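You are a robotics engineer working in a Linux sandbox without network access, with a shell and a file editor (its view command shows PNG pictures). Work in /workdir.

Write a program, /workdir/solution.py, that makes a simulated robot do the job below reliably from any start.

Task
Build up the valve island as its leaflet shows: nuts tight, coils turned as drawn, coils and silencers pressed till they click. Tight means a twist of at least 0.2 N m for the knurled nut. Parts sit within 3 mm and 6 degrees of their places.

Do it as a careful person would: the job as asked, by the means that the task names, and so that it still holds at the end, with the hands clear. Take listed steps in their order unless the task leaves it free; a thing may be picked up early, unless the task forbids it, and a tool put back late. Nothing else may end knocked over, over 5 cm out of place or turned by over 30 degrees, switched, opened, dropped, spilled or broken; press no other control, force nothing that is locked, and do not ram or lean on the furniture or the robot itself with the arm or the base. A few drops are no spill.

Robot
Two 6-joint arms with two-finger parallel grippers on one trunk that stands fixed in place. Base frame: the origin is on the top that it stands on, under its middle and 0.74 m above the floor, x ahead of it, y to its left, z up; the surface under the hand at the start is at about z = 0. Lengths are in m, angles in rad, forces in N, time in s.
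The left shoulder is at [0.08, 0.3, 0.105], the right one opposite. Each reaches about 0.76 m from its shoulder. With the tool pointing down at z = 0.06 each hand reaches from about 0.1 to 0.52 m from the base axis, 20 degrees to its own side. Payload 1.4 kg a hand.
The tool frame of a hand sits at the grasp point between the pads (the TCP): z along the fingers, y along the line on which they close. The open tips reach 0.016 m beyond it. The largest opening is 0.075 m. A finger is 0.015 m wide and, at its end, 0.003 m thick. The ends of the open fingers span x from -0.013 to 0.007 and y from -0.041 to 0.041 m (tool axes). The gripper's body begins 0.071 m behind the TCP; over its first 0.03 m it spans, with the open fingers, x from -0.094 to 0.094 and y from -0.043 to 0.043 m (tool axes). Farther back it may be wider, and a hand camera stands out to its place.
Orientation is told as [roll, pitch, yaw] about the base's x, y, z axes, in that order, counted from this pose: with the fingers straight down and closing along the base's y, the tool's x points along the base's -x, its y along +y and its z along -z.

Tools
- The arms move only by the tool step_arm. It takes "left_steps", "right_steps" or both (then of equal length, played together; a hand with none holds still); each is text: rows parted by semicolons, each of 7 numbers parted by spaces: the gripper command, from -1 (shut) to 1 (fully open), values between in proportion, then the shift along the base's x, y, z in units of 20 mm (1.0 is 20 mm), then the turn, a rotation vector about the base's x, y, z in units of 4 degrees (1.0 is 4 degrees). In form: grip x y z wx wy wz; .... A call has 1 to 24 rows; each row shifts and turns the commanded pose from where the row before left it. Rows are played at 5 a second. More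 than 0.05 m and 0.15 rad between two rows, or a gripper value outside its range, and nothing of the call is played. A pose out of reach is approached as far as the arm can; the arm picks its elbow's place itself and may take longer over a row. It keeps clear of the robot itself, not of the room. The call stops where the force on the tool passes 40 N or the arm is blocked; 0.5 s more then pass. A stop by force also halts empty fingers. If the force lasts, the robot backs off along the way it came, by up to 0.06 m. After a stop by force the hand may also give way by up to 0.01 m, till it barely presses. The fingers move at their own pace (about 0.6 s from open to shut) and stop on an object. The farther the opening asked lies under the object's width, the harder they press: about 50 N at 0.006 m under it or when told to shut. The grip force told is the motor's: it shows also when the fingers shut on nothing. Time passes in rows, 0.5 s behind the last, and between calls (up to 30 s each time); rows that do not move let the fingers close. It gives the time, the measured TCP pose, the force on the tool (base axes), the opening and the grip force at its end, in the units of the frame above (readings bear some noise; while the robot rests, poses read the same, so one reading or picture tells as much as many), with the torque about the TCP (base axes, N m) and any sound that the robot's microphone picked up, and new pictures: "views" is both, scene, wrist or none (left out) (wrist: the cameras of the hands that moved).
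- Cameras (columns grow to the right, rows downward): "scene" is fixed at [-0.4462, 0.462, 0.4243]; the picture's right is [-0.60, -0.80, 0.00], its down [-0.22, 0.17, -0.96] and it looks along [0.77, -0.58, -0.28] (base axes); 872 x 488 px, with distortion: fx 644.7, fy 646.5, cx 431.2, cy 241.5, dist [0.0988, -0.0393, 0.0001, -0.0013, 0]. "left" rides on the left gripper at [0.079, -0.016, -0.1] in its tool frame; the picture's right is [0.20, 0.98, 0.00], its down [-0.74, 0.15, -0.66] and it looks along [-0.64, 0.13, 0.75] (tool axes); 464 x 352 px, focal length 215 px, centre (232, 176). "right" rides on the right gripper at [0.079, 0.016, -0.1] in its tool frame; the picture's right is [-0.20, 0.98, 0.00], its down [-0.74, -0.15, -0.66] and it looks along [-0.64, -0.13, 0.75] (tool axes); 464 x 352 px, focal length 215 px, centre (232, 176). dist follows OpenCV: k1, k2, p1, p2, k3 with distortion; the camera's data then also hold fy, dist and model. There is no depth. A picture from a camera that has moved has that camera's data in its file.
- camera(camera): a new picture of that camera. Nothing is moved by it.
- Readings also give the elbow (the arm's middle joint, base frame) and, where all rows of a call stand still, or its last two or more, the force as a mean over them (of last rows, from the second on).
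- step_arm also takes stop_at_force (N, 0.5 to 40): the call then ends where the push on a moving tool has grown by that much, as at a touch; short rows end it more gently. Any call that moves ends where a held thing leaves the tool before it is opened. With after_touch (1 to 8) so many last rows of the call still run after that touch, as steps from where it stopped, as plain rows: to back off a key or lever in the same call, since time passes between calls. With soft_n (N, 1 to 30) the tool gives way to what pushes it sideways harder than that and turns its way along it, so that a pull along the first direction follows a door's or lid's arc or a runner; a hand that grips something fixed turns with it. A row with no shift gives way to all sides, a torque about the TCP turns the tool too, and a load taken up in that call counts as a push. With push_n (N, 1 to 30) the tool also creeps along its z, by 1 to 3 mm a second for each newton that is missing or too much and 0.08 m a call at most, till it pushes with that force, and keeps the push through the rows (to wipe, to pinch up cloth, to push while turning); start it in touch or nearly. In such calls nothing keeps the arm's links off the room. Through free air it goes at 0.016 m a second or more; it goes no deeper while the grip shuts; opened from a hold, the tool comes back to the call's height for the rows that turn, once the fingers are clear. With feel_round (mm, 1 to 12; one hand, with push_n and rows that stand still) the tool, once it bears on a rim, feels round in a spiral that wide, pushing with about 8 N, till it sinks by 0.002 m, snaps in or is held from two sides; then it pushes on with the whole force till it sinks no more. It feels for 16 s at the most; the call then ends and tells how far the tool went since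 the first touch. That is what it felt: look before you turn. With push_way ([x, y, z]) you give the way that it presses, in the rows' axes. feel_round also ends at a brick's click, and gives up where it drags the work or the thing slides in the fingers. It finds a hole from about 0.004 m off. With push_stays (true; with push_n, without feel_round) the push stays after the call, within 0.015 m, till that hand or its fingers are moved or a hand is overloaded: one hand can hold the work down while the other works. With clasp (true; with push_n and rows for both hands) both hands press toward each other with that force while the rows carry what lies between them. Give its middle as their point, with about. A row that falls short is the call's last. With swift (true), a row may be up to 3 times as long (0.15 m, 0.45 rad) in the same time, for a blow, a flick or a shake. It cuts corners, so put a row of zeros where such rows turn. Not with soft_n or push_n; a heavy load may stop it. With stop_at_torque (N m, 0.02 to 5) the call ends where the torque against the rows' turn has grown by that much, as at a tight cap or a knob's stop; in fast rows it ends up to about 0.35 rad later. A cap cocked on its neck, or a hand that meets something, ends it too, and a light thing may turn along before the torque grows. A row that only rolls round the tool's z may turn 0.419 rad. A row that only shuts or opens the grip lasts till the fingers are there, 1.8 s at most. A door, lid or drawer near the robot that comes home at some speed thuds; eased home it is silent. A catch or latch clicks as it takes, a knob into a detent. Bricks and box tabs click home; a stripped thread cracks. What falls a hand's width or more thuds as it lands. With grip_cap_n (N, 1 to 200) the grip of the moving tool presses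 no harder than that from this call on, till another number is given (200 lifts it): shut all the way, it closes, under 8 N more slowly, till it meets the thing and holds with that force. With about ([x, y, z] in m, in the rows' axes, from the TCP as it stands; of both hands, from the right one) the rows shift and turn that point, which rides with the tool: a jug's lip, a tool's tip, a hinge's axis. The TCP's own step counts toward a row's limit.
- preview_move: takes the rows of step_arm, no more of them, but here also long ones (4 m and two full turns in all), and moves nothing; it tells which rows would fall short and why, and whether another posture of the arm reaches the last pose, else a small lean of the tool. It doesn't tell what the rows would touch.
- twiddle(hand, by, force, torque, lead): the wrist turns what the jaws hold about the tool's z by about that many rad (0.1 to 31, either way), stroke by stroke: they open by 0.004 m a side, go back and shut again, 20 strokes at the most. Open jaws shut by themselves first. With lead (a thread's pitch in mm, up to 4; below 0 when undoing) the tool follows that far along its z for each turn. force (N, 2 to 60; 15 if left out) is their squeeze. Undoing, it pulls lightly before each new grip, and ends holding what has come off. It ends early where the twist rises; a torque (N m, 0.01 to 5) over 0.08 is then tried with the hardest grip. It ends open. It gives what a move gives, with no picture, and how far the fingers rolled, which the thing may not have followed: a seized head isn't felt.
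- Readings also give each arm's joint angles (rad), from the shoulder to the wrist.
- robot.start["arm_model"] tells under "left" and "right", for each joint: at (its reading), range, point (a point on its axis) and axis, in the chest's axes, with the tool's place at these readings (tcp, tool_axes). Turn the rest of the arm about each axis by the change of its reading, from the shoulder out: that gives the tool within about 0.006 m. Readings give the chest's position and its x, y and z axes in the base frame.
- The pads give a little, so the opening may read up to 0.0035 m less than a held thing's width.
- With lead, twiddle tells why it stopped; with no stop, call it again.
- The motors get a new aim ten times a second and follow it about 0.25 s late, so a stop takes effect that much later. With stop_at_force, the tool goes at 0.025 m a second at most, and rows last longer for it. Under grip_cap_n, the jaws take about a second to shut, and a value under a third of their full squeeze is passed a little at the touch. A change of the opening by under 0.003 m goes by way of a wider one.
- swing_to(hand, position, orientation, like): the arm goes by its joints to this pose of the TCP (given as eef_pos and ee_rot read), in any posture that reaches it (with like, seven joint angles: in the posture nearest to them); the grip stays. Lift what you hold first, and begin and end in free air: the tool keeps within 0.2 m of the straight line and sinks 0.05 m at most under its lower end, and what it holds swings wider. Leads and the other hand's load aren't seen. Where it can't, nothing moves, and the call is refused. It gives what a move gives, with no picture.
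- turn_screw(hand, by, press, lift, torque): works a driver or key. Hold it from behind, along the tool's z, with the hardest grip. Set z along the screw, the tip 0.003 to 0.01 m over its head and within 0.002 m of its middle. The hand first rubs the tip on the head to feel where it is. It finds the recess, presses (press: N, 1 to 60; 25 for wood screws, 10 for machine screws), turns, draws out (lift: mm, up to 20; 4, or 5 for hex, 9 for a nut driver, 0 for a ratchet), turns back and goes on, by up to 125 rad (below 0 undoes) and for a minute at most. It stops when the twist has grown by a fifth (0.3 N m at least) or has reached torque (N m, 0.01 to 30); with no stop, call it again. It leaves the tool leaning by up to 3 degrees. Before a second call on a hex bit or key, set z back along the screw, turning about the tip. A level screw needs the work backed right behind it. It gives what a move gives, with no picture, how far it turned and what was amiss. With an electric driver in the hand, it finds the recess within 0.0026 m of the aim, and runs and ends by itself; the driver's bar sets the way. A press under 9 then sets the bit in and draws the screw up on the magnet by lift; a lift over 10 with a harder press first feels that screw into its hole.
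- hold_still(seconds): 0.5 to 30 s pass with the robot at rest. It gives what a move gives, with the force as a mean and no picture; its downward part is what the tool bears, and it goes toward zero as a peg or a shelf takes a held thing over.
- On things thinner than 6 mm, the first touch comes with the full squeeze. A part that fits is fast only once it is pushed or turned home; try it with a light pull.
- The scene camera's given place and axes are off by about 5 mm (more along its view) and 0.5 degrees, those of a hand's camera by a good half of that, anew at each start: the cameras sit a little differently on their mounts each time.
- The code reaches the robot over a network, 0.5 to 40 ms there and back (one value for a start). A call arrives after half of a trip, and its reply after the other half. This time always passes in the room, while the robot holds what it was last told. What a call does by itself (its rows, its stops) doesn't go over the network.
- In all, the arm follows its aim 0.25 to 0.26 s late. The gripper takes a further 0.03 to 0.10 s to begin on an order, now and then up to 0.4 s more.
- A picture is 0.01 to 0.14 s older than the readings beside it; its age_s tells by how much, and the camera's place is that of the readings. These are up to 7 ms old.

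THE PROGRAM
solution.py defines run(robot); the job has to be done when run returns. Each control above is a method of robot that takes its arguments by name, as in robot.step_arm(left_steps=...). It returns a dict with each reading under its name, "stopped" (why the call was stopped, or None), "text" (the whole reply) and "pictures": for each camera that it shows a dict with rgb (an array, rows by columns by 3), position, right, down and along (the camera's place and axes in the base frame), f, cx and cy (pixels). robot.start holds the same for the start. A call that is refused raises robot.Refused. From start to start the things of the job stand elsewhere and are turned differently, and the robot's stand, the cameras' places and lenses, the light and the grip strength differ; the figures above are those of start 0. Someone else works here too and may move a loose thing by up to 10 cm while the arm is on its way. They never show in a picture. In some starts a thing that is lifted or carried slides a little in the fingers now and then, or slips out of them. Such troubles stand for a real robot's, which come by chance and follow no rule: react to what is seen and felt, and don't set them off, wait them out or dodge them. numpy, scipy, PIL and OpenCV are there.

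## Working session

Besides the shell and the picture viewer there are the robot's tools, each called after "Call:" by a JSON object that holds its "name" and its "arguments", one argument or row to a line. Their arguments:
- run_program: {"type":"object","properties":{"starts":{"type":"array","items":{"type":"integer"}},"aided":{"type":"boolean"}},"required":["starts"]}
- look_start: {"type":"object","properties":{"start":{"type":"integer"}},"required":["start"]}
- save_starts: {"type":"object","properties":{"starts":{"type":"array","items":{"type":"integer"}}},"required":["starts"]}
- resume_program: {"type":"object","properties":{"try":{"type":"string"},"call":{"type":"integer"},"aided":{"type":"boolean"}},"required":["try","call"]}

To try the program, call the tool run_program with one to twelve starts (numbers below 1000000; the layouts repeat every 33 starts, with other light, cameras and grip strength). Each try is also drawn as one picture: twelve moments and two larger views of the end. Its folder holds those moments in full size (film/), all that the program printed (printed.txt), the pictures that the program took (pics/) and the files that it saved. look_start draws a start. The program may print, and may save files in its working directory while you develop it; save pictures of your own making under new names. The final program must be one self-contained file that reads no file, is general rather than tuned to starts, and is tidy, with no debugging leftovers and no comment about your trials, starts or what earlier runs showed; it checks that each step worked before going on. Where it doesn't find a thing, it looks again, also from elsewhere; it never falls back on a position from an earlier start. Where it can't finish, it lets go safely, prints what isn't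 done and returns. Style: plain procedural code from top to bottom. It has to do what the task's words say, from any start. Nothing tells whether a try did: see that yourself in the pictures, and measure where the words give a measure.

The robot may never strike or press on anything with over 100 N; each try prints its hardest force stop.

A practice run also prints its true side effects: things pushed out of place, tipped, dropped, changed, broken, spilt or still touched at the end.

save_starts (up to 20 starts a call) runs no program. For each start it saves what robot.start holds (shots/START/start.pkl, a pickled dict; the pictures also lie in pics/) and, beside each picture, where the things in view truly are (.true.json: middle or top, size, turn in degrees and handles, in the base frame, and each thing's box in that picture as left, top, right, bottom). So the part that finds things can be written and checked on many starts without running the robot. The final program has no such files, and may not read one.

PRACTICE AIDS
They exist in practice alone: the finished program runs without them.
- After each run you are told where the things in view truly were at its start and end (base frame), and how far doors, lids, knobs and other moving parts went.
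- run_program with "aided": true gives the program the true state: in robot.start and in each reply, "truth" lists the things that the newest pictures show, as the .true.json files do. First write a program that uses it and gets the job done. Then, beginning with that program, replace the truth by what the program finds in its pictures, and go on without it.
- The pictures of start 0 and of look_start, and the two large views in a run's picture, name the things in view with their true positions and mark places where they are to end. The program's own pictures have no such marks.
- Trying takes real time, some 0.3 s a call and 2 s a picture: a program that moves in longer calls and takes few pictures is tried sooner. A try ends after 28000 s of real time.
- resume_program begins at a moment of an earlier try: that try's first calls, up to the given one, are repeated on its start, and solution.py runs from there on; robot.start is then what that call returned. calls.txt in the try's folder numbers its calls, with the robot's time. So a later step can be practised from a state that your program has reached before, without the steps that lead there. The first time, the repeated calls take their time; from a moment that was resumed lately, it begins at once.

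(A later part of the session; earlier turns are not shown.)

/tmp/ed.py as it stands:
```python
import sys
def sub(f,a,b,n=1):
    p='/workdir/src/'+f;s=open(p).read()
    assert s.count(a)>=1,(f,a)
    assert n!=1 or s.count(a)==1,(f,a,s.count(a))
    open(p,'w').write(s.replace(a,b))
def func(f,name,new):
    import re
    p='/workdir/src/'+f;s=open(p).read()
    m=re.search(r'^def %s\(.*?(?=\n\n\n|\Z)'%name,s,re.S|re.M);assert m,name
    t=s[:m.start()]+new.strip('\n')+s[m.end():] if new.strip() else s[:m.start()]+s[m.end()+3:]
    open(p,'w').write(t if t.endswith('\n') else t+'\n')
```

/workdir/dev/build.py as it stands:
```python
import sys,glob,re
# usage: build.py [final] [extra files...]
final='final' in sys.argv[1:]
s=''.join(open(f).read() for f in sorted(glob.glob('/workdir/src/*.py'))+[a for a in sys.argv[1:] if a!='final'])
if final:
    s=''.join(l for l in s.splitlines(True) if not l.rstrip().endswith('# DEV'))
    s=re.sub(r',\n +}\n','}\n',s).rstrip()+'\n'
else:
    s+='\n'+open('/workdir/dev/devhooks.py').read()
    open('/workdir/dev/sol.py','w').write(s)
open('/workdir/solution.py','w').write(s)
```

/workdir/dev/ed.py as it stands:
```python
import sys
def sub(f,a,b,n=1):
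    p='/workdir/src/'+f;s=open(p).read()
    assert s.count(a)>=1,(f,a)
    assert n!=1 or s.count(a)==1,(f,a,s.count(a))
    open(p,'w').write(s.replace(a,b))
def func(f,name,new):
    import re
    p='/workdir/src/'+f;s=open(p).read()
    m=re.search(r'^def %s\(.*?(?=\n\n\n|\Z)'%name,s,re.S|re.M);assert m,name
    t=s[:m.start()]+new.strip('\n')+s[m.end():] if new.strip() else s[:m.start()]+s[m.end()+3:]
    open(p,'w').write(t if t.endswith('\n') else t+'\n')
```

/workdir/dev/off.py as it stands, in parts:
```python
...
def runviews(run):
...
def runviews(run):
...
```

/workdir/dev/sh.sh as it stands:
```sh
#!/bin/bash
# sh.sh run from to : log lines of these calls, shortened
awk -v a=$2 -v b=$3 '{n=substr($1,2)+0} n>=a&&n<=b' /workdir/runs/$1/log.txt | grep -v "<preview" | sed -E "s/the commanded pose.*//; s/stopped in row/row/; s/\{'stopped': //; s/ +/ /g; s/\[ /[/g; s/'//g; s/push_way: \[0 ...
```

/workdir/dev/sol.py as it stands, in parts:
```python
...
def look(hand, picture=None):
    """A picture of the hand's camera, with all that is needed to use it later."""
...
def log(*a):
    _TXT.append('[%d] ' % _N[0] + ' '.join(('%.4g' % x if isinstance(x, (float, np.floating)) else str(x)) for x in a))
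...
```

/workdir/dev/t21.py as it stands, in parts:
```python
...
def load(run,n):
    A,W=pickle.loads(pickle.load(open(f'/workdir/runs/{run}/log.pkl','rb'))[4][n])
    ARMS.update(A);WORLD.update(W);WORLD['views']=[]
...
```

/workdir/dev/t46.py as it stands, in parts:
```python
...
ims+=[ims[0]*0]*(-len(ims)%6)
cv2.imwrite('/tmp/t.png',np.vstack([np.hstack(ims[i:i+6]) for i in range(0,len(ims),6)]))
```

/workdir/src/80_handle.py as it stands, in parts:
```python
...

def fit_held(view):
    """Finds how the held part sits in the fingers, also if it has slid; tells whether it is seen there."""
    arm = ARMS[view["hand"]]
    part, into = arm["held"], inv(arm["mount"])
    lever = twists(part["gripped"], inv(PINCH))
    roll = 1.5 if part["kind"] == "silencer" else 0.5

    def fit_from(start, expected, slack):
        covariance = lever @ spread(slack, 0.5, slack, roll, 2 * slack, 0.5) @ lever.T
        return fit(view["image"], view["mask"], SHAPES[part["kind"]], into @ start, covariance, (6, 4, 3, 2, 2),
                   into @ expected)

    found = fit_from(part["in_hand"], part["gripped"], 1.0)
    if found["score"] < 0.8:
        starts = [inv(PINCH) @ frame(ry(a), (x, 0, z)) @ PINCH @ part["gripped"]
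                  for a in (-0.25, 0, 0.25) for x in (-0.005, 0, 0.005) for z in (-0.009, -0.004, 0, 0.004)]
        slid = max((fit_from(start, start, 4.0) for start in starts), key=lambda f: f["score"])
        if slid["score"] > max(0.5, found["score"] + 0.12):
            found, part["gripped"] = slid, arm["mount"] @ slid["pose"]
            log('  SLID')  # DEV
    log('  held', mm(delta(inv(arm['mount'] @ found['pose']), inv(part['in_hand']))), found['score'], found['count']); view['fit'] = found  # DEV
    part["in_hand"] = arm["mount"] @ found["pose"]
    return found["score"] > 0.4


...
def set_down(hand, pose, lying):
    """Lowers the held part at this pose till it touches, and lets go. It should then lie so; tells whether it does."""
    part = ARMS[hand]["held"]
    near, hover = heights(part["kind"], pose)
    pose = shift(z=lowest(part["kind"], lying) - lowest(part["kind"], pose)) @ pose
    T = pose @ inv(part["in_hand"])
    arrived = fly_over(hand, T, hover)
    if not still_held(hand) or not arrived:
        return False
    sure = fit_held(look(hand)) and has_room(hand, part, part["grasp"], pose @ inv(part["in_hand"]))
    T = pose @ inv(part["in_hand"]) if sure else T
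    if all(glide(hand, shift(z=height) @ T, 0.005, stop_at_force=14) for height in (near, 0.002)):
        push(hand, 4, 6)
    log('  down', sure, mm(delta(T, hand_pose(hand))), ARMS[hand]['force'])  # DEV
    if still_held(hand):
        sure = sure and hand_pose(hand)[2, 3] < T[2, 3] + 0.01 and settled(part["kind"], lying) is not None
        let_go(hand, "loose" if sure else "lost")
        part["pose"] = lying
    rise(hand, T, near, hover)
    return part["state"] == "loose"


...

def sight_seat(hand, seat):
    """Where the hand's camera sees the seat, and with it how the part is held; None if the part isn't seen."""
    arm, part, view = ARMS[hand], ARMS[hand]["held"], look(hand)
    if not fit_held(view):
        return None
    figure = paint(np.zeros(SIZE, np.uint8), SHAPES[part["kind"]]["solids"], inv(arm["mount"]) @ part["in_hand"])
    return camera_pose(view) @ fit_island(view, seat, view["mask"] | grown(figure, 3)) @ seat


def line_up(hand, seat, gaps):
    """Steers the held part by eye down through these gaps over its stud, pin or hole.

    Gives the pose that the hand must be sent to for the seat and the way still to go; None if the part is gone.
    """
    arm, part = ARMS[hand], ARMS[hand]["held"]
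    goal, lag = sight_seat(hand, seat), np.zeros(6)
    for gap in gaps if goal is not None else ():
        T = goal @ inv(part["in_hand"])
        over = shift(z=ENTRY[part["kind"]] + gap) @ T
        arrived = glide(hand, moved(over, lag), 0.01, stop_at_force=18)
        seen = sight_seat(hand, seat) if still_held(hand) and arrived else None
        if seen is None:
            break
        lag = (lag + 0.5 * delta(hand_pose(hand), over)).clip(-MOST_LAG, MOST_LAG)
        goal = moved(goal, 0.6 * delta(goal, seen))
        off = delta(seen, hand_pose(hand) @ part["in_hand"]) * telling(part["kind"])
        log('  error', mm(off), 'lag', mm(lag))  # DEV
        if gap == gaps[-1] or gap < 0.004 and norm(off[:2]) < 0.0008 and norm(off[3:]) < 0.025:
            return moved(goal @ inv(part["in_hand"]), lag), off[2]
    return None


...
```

```bash
cd /workdir && for x in "033_start85 585 640" "033_start75 684 692" "033_start70 691 699" "033_start84 588 596" "033_start74 900 908" "033_start73 596 606"; do set -- $x; echo == $1; python3 - $1 $2 $3 <<'E'
import pickle,sys,re
run,a,b=sys.argv[1],int(sys.argv[2]),int(sys.argv[3])
st,L,*_=pickle.load(open(f'/workdir/runs/{run}/log.pkl','rb'));T={n:r.get('truth') for n,_,_,r in L}
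for l in open(f'/workdir/runs/{run}/log.txt'):
    m=re.match(r'\[(\d+)\] +(held|SLID|error|STALL|SLIPPED|pushed)',l)
    if m and a<=int(m.group(1))<=b:
        t=[(x['centre'],x['tilt']) for x in T[int(m.group(1))] or [] if x['name']=='silencer' and x['centre'][2]>.046]
        print(re.sub(r' +',' ',l.strip().split('lag')[0]),t if m.group(2) in('error','STALL') else '')
E
done
```

```text
== 033_start85
[585] held [ 0. -0.2 -0.1 0.8 -1.1 0. ] 0.8298 39 
[587] held [-0.2 -0.1 0. -0.3 1.2 0. ] 0.82 41 
[587] error [-0.7 0.3 19. -0.4 0.7 -0. ]  [([0.24, 0.024, 0.061], 1)]
[589] SLID 
[589] held [ 1.3 -0.2 -1.9 0.5 5.7 0. ] 0.7755 38 
[589] error [-1.9 -0.5 13. 0.5 6. -0. ]  [([0.241, 0.024, 0.057], 1)]
[591] SLID 
[591] held [ 1.9 0.4 -2. -0.4 -7.5 -0.1] 0.7347 36 
[591] error [ 5.3 -0.6 12.2 -0.6 -7.1 -0. ]  [([0.24, 0.023, 0.058], 5)]
[593] SLID 
[593] held [ 0. -0.1 0.3 -0.8 4.1 -0. ] 0.8776 43 
[593] error [-2.2 0. 12.9 -0.7 3.4 0. ]  [([0.238, 0.022, 0.059], 1)]
[595] held [-0.2 -0.2 0.1 0.1 1.7 -0. ] 0.7292 35 
[595] error [-1.5 -0.7 12.7 -0.2 2.1 0. ]  [([0.239, 0.022, 0.059], 2)]
[597] pushed -4.693 snap [ 3.3 3.3 20.4] 
[614] held [ 0.3 -0.4 0.1 0.2 0. -0. ] 0.8113 43 
[616] SLID 
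[616] held [-1.6 0.6 1.5 0.9 6.9 -0.1] 0.8276 48 
[616] error [-6.3 1. 21.2 1.3 7. -0. ]  [([0.238, -0.163, 0.065], 0)]
[618] held [-0.5 0.2 -0.1 0.1 2.9 -0. ] 0.6833 41 
[618] error [-2.6 -0.1 14.3 0.1 3.6 0. ]  [([0.241, -0.166, 0.058], 7)]
[620] SLID 
[620] held [ 2.2 -0. -3.6 -0.2 5. 0. ] 0.7258 45 
[620] error [-0.4 -0.3 9.8 0.1 5.4 0. ]  [([0.242, -0.166, 0.057], 10)]
[622] SLID 
[622] held [ 0.7 -0.4 1.6 0.7 5.8 -0. ] 0.7143 45 
[622] error [-3.8 0.5 14.6 0.2 5.5 0. ]  [([0.241, -0.164, 0.06], 15)]
[624] held [ 0.1 -0.2 0.1 0.6 0.3 -0. ] 0.5522 37 
[624] error [ 0.2 -0.4 12.3 0.6 0.4 0. ]  [([0.241, -0.166, 0.058], 21)]
[626] SLID 
[626] held [ -3. -0. 2. -0.7 -18.5 -0.1] 0.7143 40 
[626] STALL [ 8.5 -1.6 12. -0.2 -18.9 0.7] [ 1.19 -0.21 -2.13] [([0.241, -0.167, 0.054], 21)]
[629] held [ 0.5 -0.1 0.2 -0.6 -1.8 0. ] 0.6981 37 
[631] SLID 
[631] held [ 1.9 0.2 -2. 0.3 -0.1 0. ] 0.8727 48 
[631] error [ 3.1 1.1 18.7 0.5 -0.4 -0. ]  [([0.24, -0.163, 0.065], 1)]
[633] held [-0.2 -0.1 0.1 -0.4 0.7 -0. ] 0.8364 46 
[633] error [ 0.2 -0.5 15.5 -0.3 0.6 -0. ]  [([0.238, -0.163, 0.062], 1)]
[635] held [ 0.1 -0. 0. -0. -0.1 -0. ] 0.7547 40 
[635] STALL [-0.2 -0. 7.9 0.1 0.2 -0. ] [-1.53 0.28 2.65] [([0.238, -0.162, 0.054], 1)]
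[638] held [-0.3 -0.1 -0.3 -0.5 -0.6 -0. ] 0.7736 41 
[640] held [ 0. -0.1 -0. 0.1 -0.1 -0. ] 0.7963 43 
[640] error [-1. 0.3 20.7 -0.2 -0.4 0. ]  [([0.238, -0.162, 0.065], 1)]
== 033_start75
[684] held [ 0.1 0.1 0. -0.3 0.4 0. ] 0.7167 43 
[684] error [ 0.3 -0.6 19.4 0.1 0.4 0. ]  [([0.29, -0.114, 0.062], 1)]
[686] SLID 
[686] held [ 0. 0. 0.3 -0.7 2.5 0. ] 0.7833 47 
[686] error [-1.9 -0.4 12. -0.5 2.8 -0. ]  [([0.289, -0.113, 0.055], 1)]
[688] SLID 
[688] held [ 3.1 0.3 -3.5 0.9 0.3 -0. ] 0.875 49 
[688] error [4.7 2.2 9.8 0.5 0.3 0. ]  [([0.292, -0.113, 0.055], 2)]
[690] held [-0.1 -0. 0.2 -0.9 1.6 0. ] 0.8689 53 
[690] error [-1.9 0.1 12.4 -0.5 1.8 -0. ]  [([0.287, -0.111, 0.058], 2)]
[692] held [ 0. 0. 0. 0.9 0.8 -0. ] 0.7667 46 
[692] error [-1.3 0.3 12.2 0.5 1.1 0. ]  [([0.287, -0.112, 0.058], 3)]
== 033_start70
[693] held [-0.3 -0.4 0.3 0.2 -1.2 0.1] 0.717 38 
[695] SLID 
[695] held [-2.6 0.3 3.5 -0.3 0.3 -0.1] 0.8983 53 
[695] error [ 0.6 0.4 22.9 -0.2 -0.2 0. ]  [([0.291, -0.165, 0.066], 1)]
[697] held [-0. -0. 0.1 -0. 0. -0. ] 0.8644 51 
[697] error [ 0.7 0.1 13.6 0.1 -0.3 -0. ]  [([0.29, -0.165, 0.056], 2)]
[699] pushed -2.256 snap [ -4.3 -19.9 16. ] 
== 033_start84
[588] held [-0.2 0.2 -0.3 -0.3 -0.9 -0. ] 0.8431 43 
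[590] held [ 0. -0. -0. 0.2 0.6 0. ] 0.76 38 
[590] error [-0.4 -1.5 18.4 -0.4 0. -0. ]  [([0.291, -0.062, 0.062], 0)]
[592] SLID 
[592] held [ 2.8 -0.1 -3.8 -0.6 3.9 0. ] 0.8367 41 
[592] error [-0.6 -0.7 10.8 -0.4 4.1 0. ]  [([0.291, -0.063, 0.058], 0)]
[594] held [ 0. 0.1 -0. 0.5 -1.5 0. ] 0.6809 32 
[594] error [ 1.2 2. 14. 0.9 -1.2 0. ]  [([0.293, -0.065, 0.061], 4)]
[596] held [ 0.1 -0.1 -0. -0.7 1.2 -0. ] 0.6939 34 
[596] error [-1.9 -0.8 12.6 -0.8 1.1 -0. ]  [([0.294, -0.063, 0.06], 3)]
== 033_start74
[904] SLID 
[904] held [-6.2 0.4 5.2 0.3 1. -0.1] 0.8375 67 
[906] held [-0.1 0. 0.2 0.3 -0.1 0. ] 0.8846 69 
[906] error [-1.5 0.1 19.9 0.4 0.4 0. ]  [([0.29, 0.187, 0.064], 1)]
[908] held [-0. -0. 0. 0. 0. 0.] 0.8718 68 
[908] error [ 0. 0.3 14.6 0.1 -0.1 0. ]  [([0.289, 0.186, 0.058], 2)]
== 033_start73
[602] held [-0. 0.7 0.3 -0.6 -0.4 0. ] 0.9375 45 
[603] SLIPPED [241.69 139.37 80.81] 
```

```bash
cd /workdir && python3 - <<'E'
import glob,re
from collections import Counter
N=Counter();out={}
for f in sorted(glob.glob('runs/0[23]*/log.txt')):
    kind=None;sl=False;k=0;inj=False
    for l in open(f):
        m=re.match(r'\[(\d+)\] MOVE (\w+)',l)
        if m: kind=m.group(2);k=0;inj=False;N[kind]+=1
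        if 'INJECTED' in l: inj=True
        if 'SLID' in l: sl=True
        elif '  held' in l:
            if sl and not inj: out.setdefault(kind,[]).append('%s %s k%d'%(f[5:-8].replace('start',''),re.sub(r' +',' ',l.strip()).replace(' held',''),k))
            sl=False;k+=1
print(N)
for k in out:
    print(k,len(out[k]))
    print('\n'.join(x for x in out[k] if k!='silencer' or x.endswith('k0')))
E
```

```text
Counter({'valve': 171, 'nut': 165, 'coil': 151, 'silencer': 128})
coil 3
020_10 [556] [-0.1 0.2 -1.3 -0.1 -5.2 -0. ] 0.9091 130 k0
022_18 [660] [ -2. -0.1 -17.5 -0.1 7.9 -0.2] 0.9444 119 k0
028_10 [568] [-0. -0. -0.7 -0. -1.4 -0.2] 0.8476 89 k3
silencer 51
020_6 [633] [-1.6 -0. -3.6 -0.6 1.2 0.1] 0.6622 49 k0
020_8 [1044] [-2.4 -0.6 3.5 1.5 0.9 -0. ] 0.9412 64 k0
020_8 [1065] [ 3.7 -0.3 -2.9 0.1 -6.9 0. ] 0.8364 46 k0
022_18 [732] [ 0.3 -0.1 0.7 -0.4 -5.8 -0. ] 0.8793 51 k0
026_7 [25] [ 1.9 0. -9.3 0.1 1.7 0.1] 0.5054 47 k0
026_7 [93] [-1.5 0.2 2.7 0.7 4.9 -0.6] 0.7308 76 k0
026_7 [110] [ 2.2 -0.4 0.9 -0.9 8.3 0.2] 0.6744 58 k0
026_7 [164] [ 0.7 0.1 1. 0.4 6. -0.2] 0.7692 80 k0
026_7 [220] [ 4.7 0.2 -1.8 -0.2 4.6 0.1] 0.7065 65 k0
027_0 [738] [ -5.7 -0.2 -7.7 0.2 -20.4 0. ] 0.8148 44 k0
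027_6 [1045] [-3.9 0.8 2.1 -0.6 -4.4 -0. ] 0.7647 52 k0
028_33 [1131] [ 7.1 0.2 -4.3 1.3 20.1 -0.3] 0.6712 49 k0
028_33 [1160] [-2.6 0. 3.3 0.2 -3.6 0. ] 0.6935 43 k0
033_74 [904] [-6.2 0.4 5.2 0.3 1. -0.1] 0.8375 67 k0
valve 5
022_37 [182] [ 1.7 0.3 0. -0.5 -1.9 -0.4] 0.8011 149 k5
022_7 [117] [ 0.8 0.2 -1.9 -0.2 1.1 0.1] 0.9266 164 k2
022_7 [140] [ 0.4 0.3 -3. 0.1 3.4 -0.1] 0.9831 175 k0
027_6 [371] [-2.5 -0.2 -1.1 -0.1 -0.2 0.3] 0.85 136 k0
033_70 [182] [ 1.1 0.2 -1. -0.3 -0.9 -0.3] 0.8295 146 k4
nut 11
022_7 [278] [-0.7 -0.1 1.4 -0. 1.4 -0. ] 0.8462 55 k3
022_7 [361] [-1.5 0.1 3.5 0. 2.1 0. ] 0.9219 59 k0
022_9 [992] [-2.6 -0.1 3.3 -0. 0.3 0. ] 0.9481 73 k1
028_10 [362] [ 3.2 -0. -1.2 0.1 5.5 0. ] 0.8361 51 k0
028_11 [560] [ 3. -0.1 -4.8 0. 10.4 0. ] 0.9855 68 k0
028_12 [405] [-1.3 -0.2 2.4 -0. 2.5 0. ] 0.9077 59 k1
028_12 [562] [ 0.2 -0.1 0.3 -0. 1.9 0. ] 0.7778 49 k1
029_12 [340] [-5.7 0.1 6.7 0. -9.1 -0. ] 0.7045 62 k0
031_12 [23] [-2.9 0.2 2.5 -0. -3.7 -0.1] 0.9538 62 k0
031_12 [25] [ 2.6 0.4 -3.3 -0. 17.3 -0. ] 0.8767 64 k1
033_73 [362] [-2.2 0.1 3.7 -0. 2.9 -0. ] 0.8636 57 k1
```

```bash
cd /workdir && python3 - <<'E'
import cv2,numpy as np,glob,sys
sys.path.insert(0,'dev')
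from off import *
ims=[]
for run,ns in (('033_start85',(614,616,618,620,622,631)),('033_start84',(590,592)),('033_start75',(686,688))):
    st,V=runviews(run)
    for n in ns:
        im=cv2.imread('/workdir/runs/%s/v%04d_island.jpg'%(run,n));raw=cv2.resize(V[n]['rgb'][:,:,::-1],None,fx=2,fy=2,interpolation=cv2.INTER_CUBIC)
        c=(464.,335.)
        t=np.vstack([cv2.resize(cv2.getRectSubPix(x,(130,130),c),(260,260),interpolation=cv2.INTER_CUBIC) for x in (raw,im)])
        ims.append(cv2.putText(t,str(n),(5,15),0,.6,(0,255,255),2))
cv2.imwrite('/tmp/t.png',np.vstack([np.hstack(ims[i:i+5]) for i in (0,5)]))
E
```

```text
(no output)
```

View /tmp/t.png

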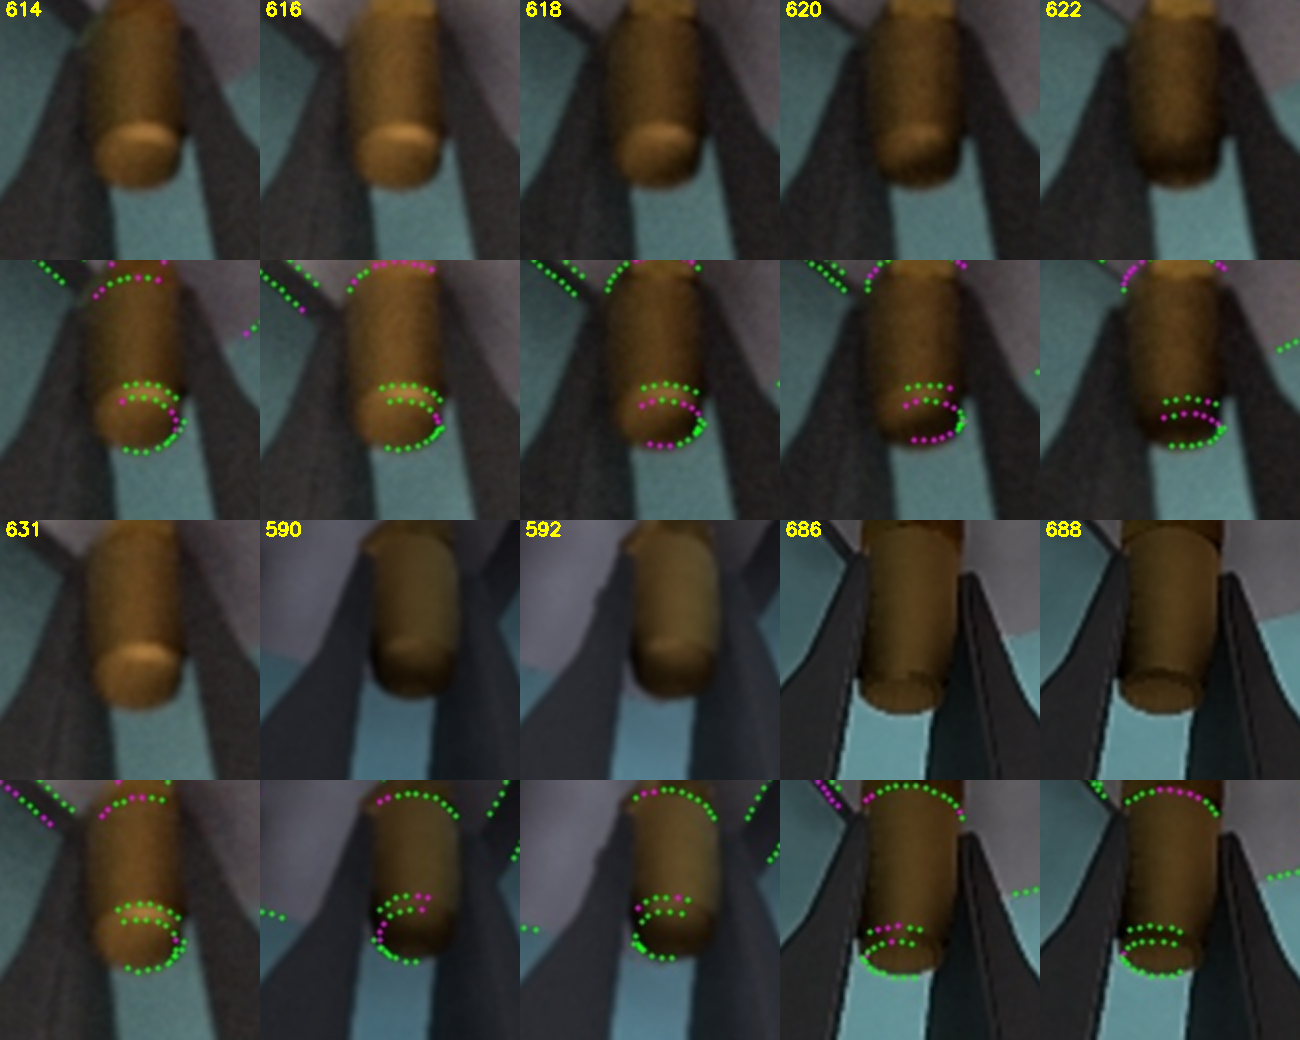

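```bash
cd /workdir/dev; cat > /tmp/e.py <<'E'
from ed import *
sub('80_handle.py','''def fit_held(view):
    """Finds how the held part sits in the fingers, also if it has slid; tells whether it is seen there."""''',
'''def fit_held(view, least_gain):
    """Finds how the held part sits in the fingers; tells whether it is seen there.

    It is taken to have slid where that raises the fit's score by the least gain or more.
    """''')
sub('80_handle.py','''    if found["score"] < 0.8:
        starts''','''    if found["score"] + least_gain < 0.92:
        starts''')
sub('80_handle.py','''max(0.5, found["score"] + 0.12):
''','''max(0.5, found["score"] + least_gain):
            log('  SLID from', found['score'])  # DEV
''')
sub('80_handle.py','''            log('  SLID')  # DEV
''','')
sub('80_handle.py','fit_held(look(hand)) and','fit_held(look(hand), 0.12) and')
sub('80_handle.py','def sight_seat(hand, seat):','def sight_seat(hand, seat, least_gain=0.27):')
sub('80_handle.py','if not fit_held(view):','if not fit_held(view, least_gain):')
sub('80_handle.py','goal, lag = sight_seat(hand, seat), np.zeros(6)','goal, lag = sight_seat(hand, seat, 0.14), np.zeros(6)')
E
PYTHONPATH=. python3 /tmp/e.py; cd ..; W=170 dev/sh.sh 033_start70 575 590; grep -E "hunt" runs/033_start70/log.txt | head; W=170 dev/sh.sh 033_start73 598 606;  W=150 dev/sh.sh 033_start74 812 826 | grep -v step_arm
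```

```text
[578] play left 23 {} lag [0.2 -0.3 -0.3 0.4 -0.4 0.7] F [-1.5 -0.3 -1.4] T [0.03 -0.05 0.02] w 0.0286 0
[579] play right 1 {} lag [-0.4 -0.6 -0.6 0.1 0.2 -0.1] F [-1. 0.9 -1. ] T [-0.02 0.01 0.01] w 0.0286 0
[580] MOVE silencer right cost 16.48 last False from [407.55 36.19 8.75] to [424.68 -333.79 10.81] w 0.028 lean -4.832
[581] play right 24 {} lag [-0.5 -0.8 1.1 -0. -0.1 -0.1] F [-4.4 -3.1 -1.8] T [-0.01 0. -0.02] w 0.0286 0
[582] play right 8 {} lag [0.7 0.3 0.9 -0.1 -0.5 -0.1] F [2.6 3.1 0.7] T [0.01 0.05 0.04] w 0.0286 0.1
[583] again silencer [0.2 -0. 0. -0. -0. 0. ] score 0.01149 seen 1
[584] play right 1 {} lag [-0.5 -0.4 0.2 0. 0.2 -0.1] F [-5.6 -5. -1.4] T [0.09 -0.03 -0.03] w 0.0286 0
[585] play right 1 {} lag [-0.2 -0.4 0.4 0. 0.2 -0.1] F [-2.3 -1.7 -0.7] T [0.02 -0.01 0. ] w 0.0286 0.1
[585] PICK FAILED
[586] play right 24 {} lag [-1.6 0.7 -0.8 0.1 0.2 0.7] F [2. -0.1 2.1] T [0.02 0.01 0.02] w 0.0286 0
[587] play right 8 {} lag [-0.2 0. 0.1 0.2 0.2 0.5] F [1.7 0.7 2.2] T [0. 0.02 -0.02] w 0.0286 0.1
[588] play left 18 {} lag [-2.3 -0.2 0.9 0.2 0.1 0. ] F [-2.7 1.9 -1.5] T [0.02 -0.03 0.01] w 0.075 0.1
[590] play left 21 {} lag [-0.7 -0.4 -0.9 0.2 0.1 -0.3] F [2.1 -0.3 0.3] T [0.03 0.03 -0.03] w 0.075 0.1
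[607]   hunt silencer 0.4481 (array([260.26, -40.58,  74.51]), np.float64(152.3485041161418)) 9
[598] play left 4 {} lag [0.2 -0.1 -0.1 -0.1 -0.2 0.1] F [0. 0. -1.7] T [0. 0. 0.] w 0.0145 50.8
[599] play left 3 {} lag [-0.2 0.2 -0. -0.1 -0.2 0. ] F [-1.1 -0.7 -2.2] T [0.01 0.01 0. ] w 0.0145 51.4
[600] play left 24 {} lag [-0.6 -0.4 -1.1 -0.3 0.3 0.1] F [-1.2 0.6 -1.6] T [0.03 0. 0.01] w 0.0145 51.4
[601] play left 15 {} lag [0.4 0.4 -0.7 0.1 0.2 0.1] F [-0.6 -0.3 0.6] T [0.02 0. -0.02] w 0.0145 50.8
[602] held [-0. 0.7 0.3 -0.6 -0.4 0. ] 0.9375 45
[602] island [2.3 0.8 0.7 0. -0.9 0.1] 0.8556 474
[603] <step_arm> {heard: snap}
[603] play left 2 {stop_at_force: 18} lag [-1.5 -0.9 3.3 0. 0.2 -0.1] F [0.3 -2.1 12.5] T [-0.06 0.09 0.01] w 0 39.4
[603] SLIPPED [241.69 139.37 80.81]
[604] play left 1 {} lag [-1.7 -1. 4.4 0. 0.2 -0.1] F [-1. -0.3 1.1] T [0.01 0. -0.02] w 0.034 0.1
[605] play left 1 {} lag [-0. 0. 0. 0. -0. 0.] F [0.1 -0.6 0.4] T [0.01 0. -0.01] w 0.034 0
[606] play left 1 {} lag [-0.1 0.2 -1.6 0. 0.1 0. ] F [-0.7 0. -0.6] T [-0.01 -0.03 -0.01] w 0.034 0.2
[606] PUT FAILED
[815] MOVE silencer left cost 8.43 last True from [123.69 345.07 21.78] to [291.78 185.9 21.01] w 0.028 lean 10.01
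[816] play left 11 {} lag [0.5 -0.6 -0.2 0.1 -0.2 -0.2] F [0.9 0.5 0.5] T [0.05 0. 0.04] w 0.0285 0.1
[817] again silencer [-1.1 3. 2.6 -0.1 0.1 11.4] score 0.8506 seen 1
[818] play left 9 {stop_at_force: 18} lag [3.6 -3.4 3.9 -0.2 0.3 0.1] F [1.6 0. -0.2] T [-0.03 -0.01 0.02] w 0.0285 0.1
[819] again silencer [0.2 0.3 -0.2 0.1 -0.1 0. ] score 0.9082 seen 1
[820] play left 4 {stop_at_force: 18} lag [-0.1 -0.8 7. 0.1 -0.1 -0.4] F [0. 1. 0.2] T [-0.06 -0.01 0. ] w 0.0285 0
[821] again silencer [-0.4 -0.4 1. -0.1 0.1 -0. ] score 0.8091 seen 1
[822] play left 1 {stop_at_force: 18} lag [0.2 -1. 4.8 0.1 -0.2 -0.2] F [0.4 -0.6 1.3] T [-0.02 0.05 -0.03] w 0.0285 0.1
[823] again silencer [0.1 -0.5 -0.7 0. -0. -0. ] score 0.8818 seen 1
[824] play left 3 {} lag [4. -0.1 -14.7 0. -0.1 -0.1] F [-0.5 -0.6 -0.1] T [0.01 -0.03 0.02] w 0.0285 0.1
[825] play left 5 {} lag [0.1 1.2 -0.8 0.2 -0.1 -0.1] F [-1.6 -0.3 -2.1] T [0.02 -0.03 -0.03] w 0.0285 0
[825] PICK FAILED
[826] play left 1 {} lag [0.3 0.1 0.1 0.2 0.2 0.3] F [-0.9 -0.3 -0.3] T [0.05 0.03 -0.02] w 0.0347 0.2
```

```bash
cd /workdir && python3 dev/build.py
```

```text
(no output)
```

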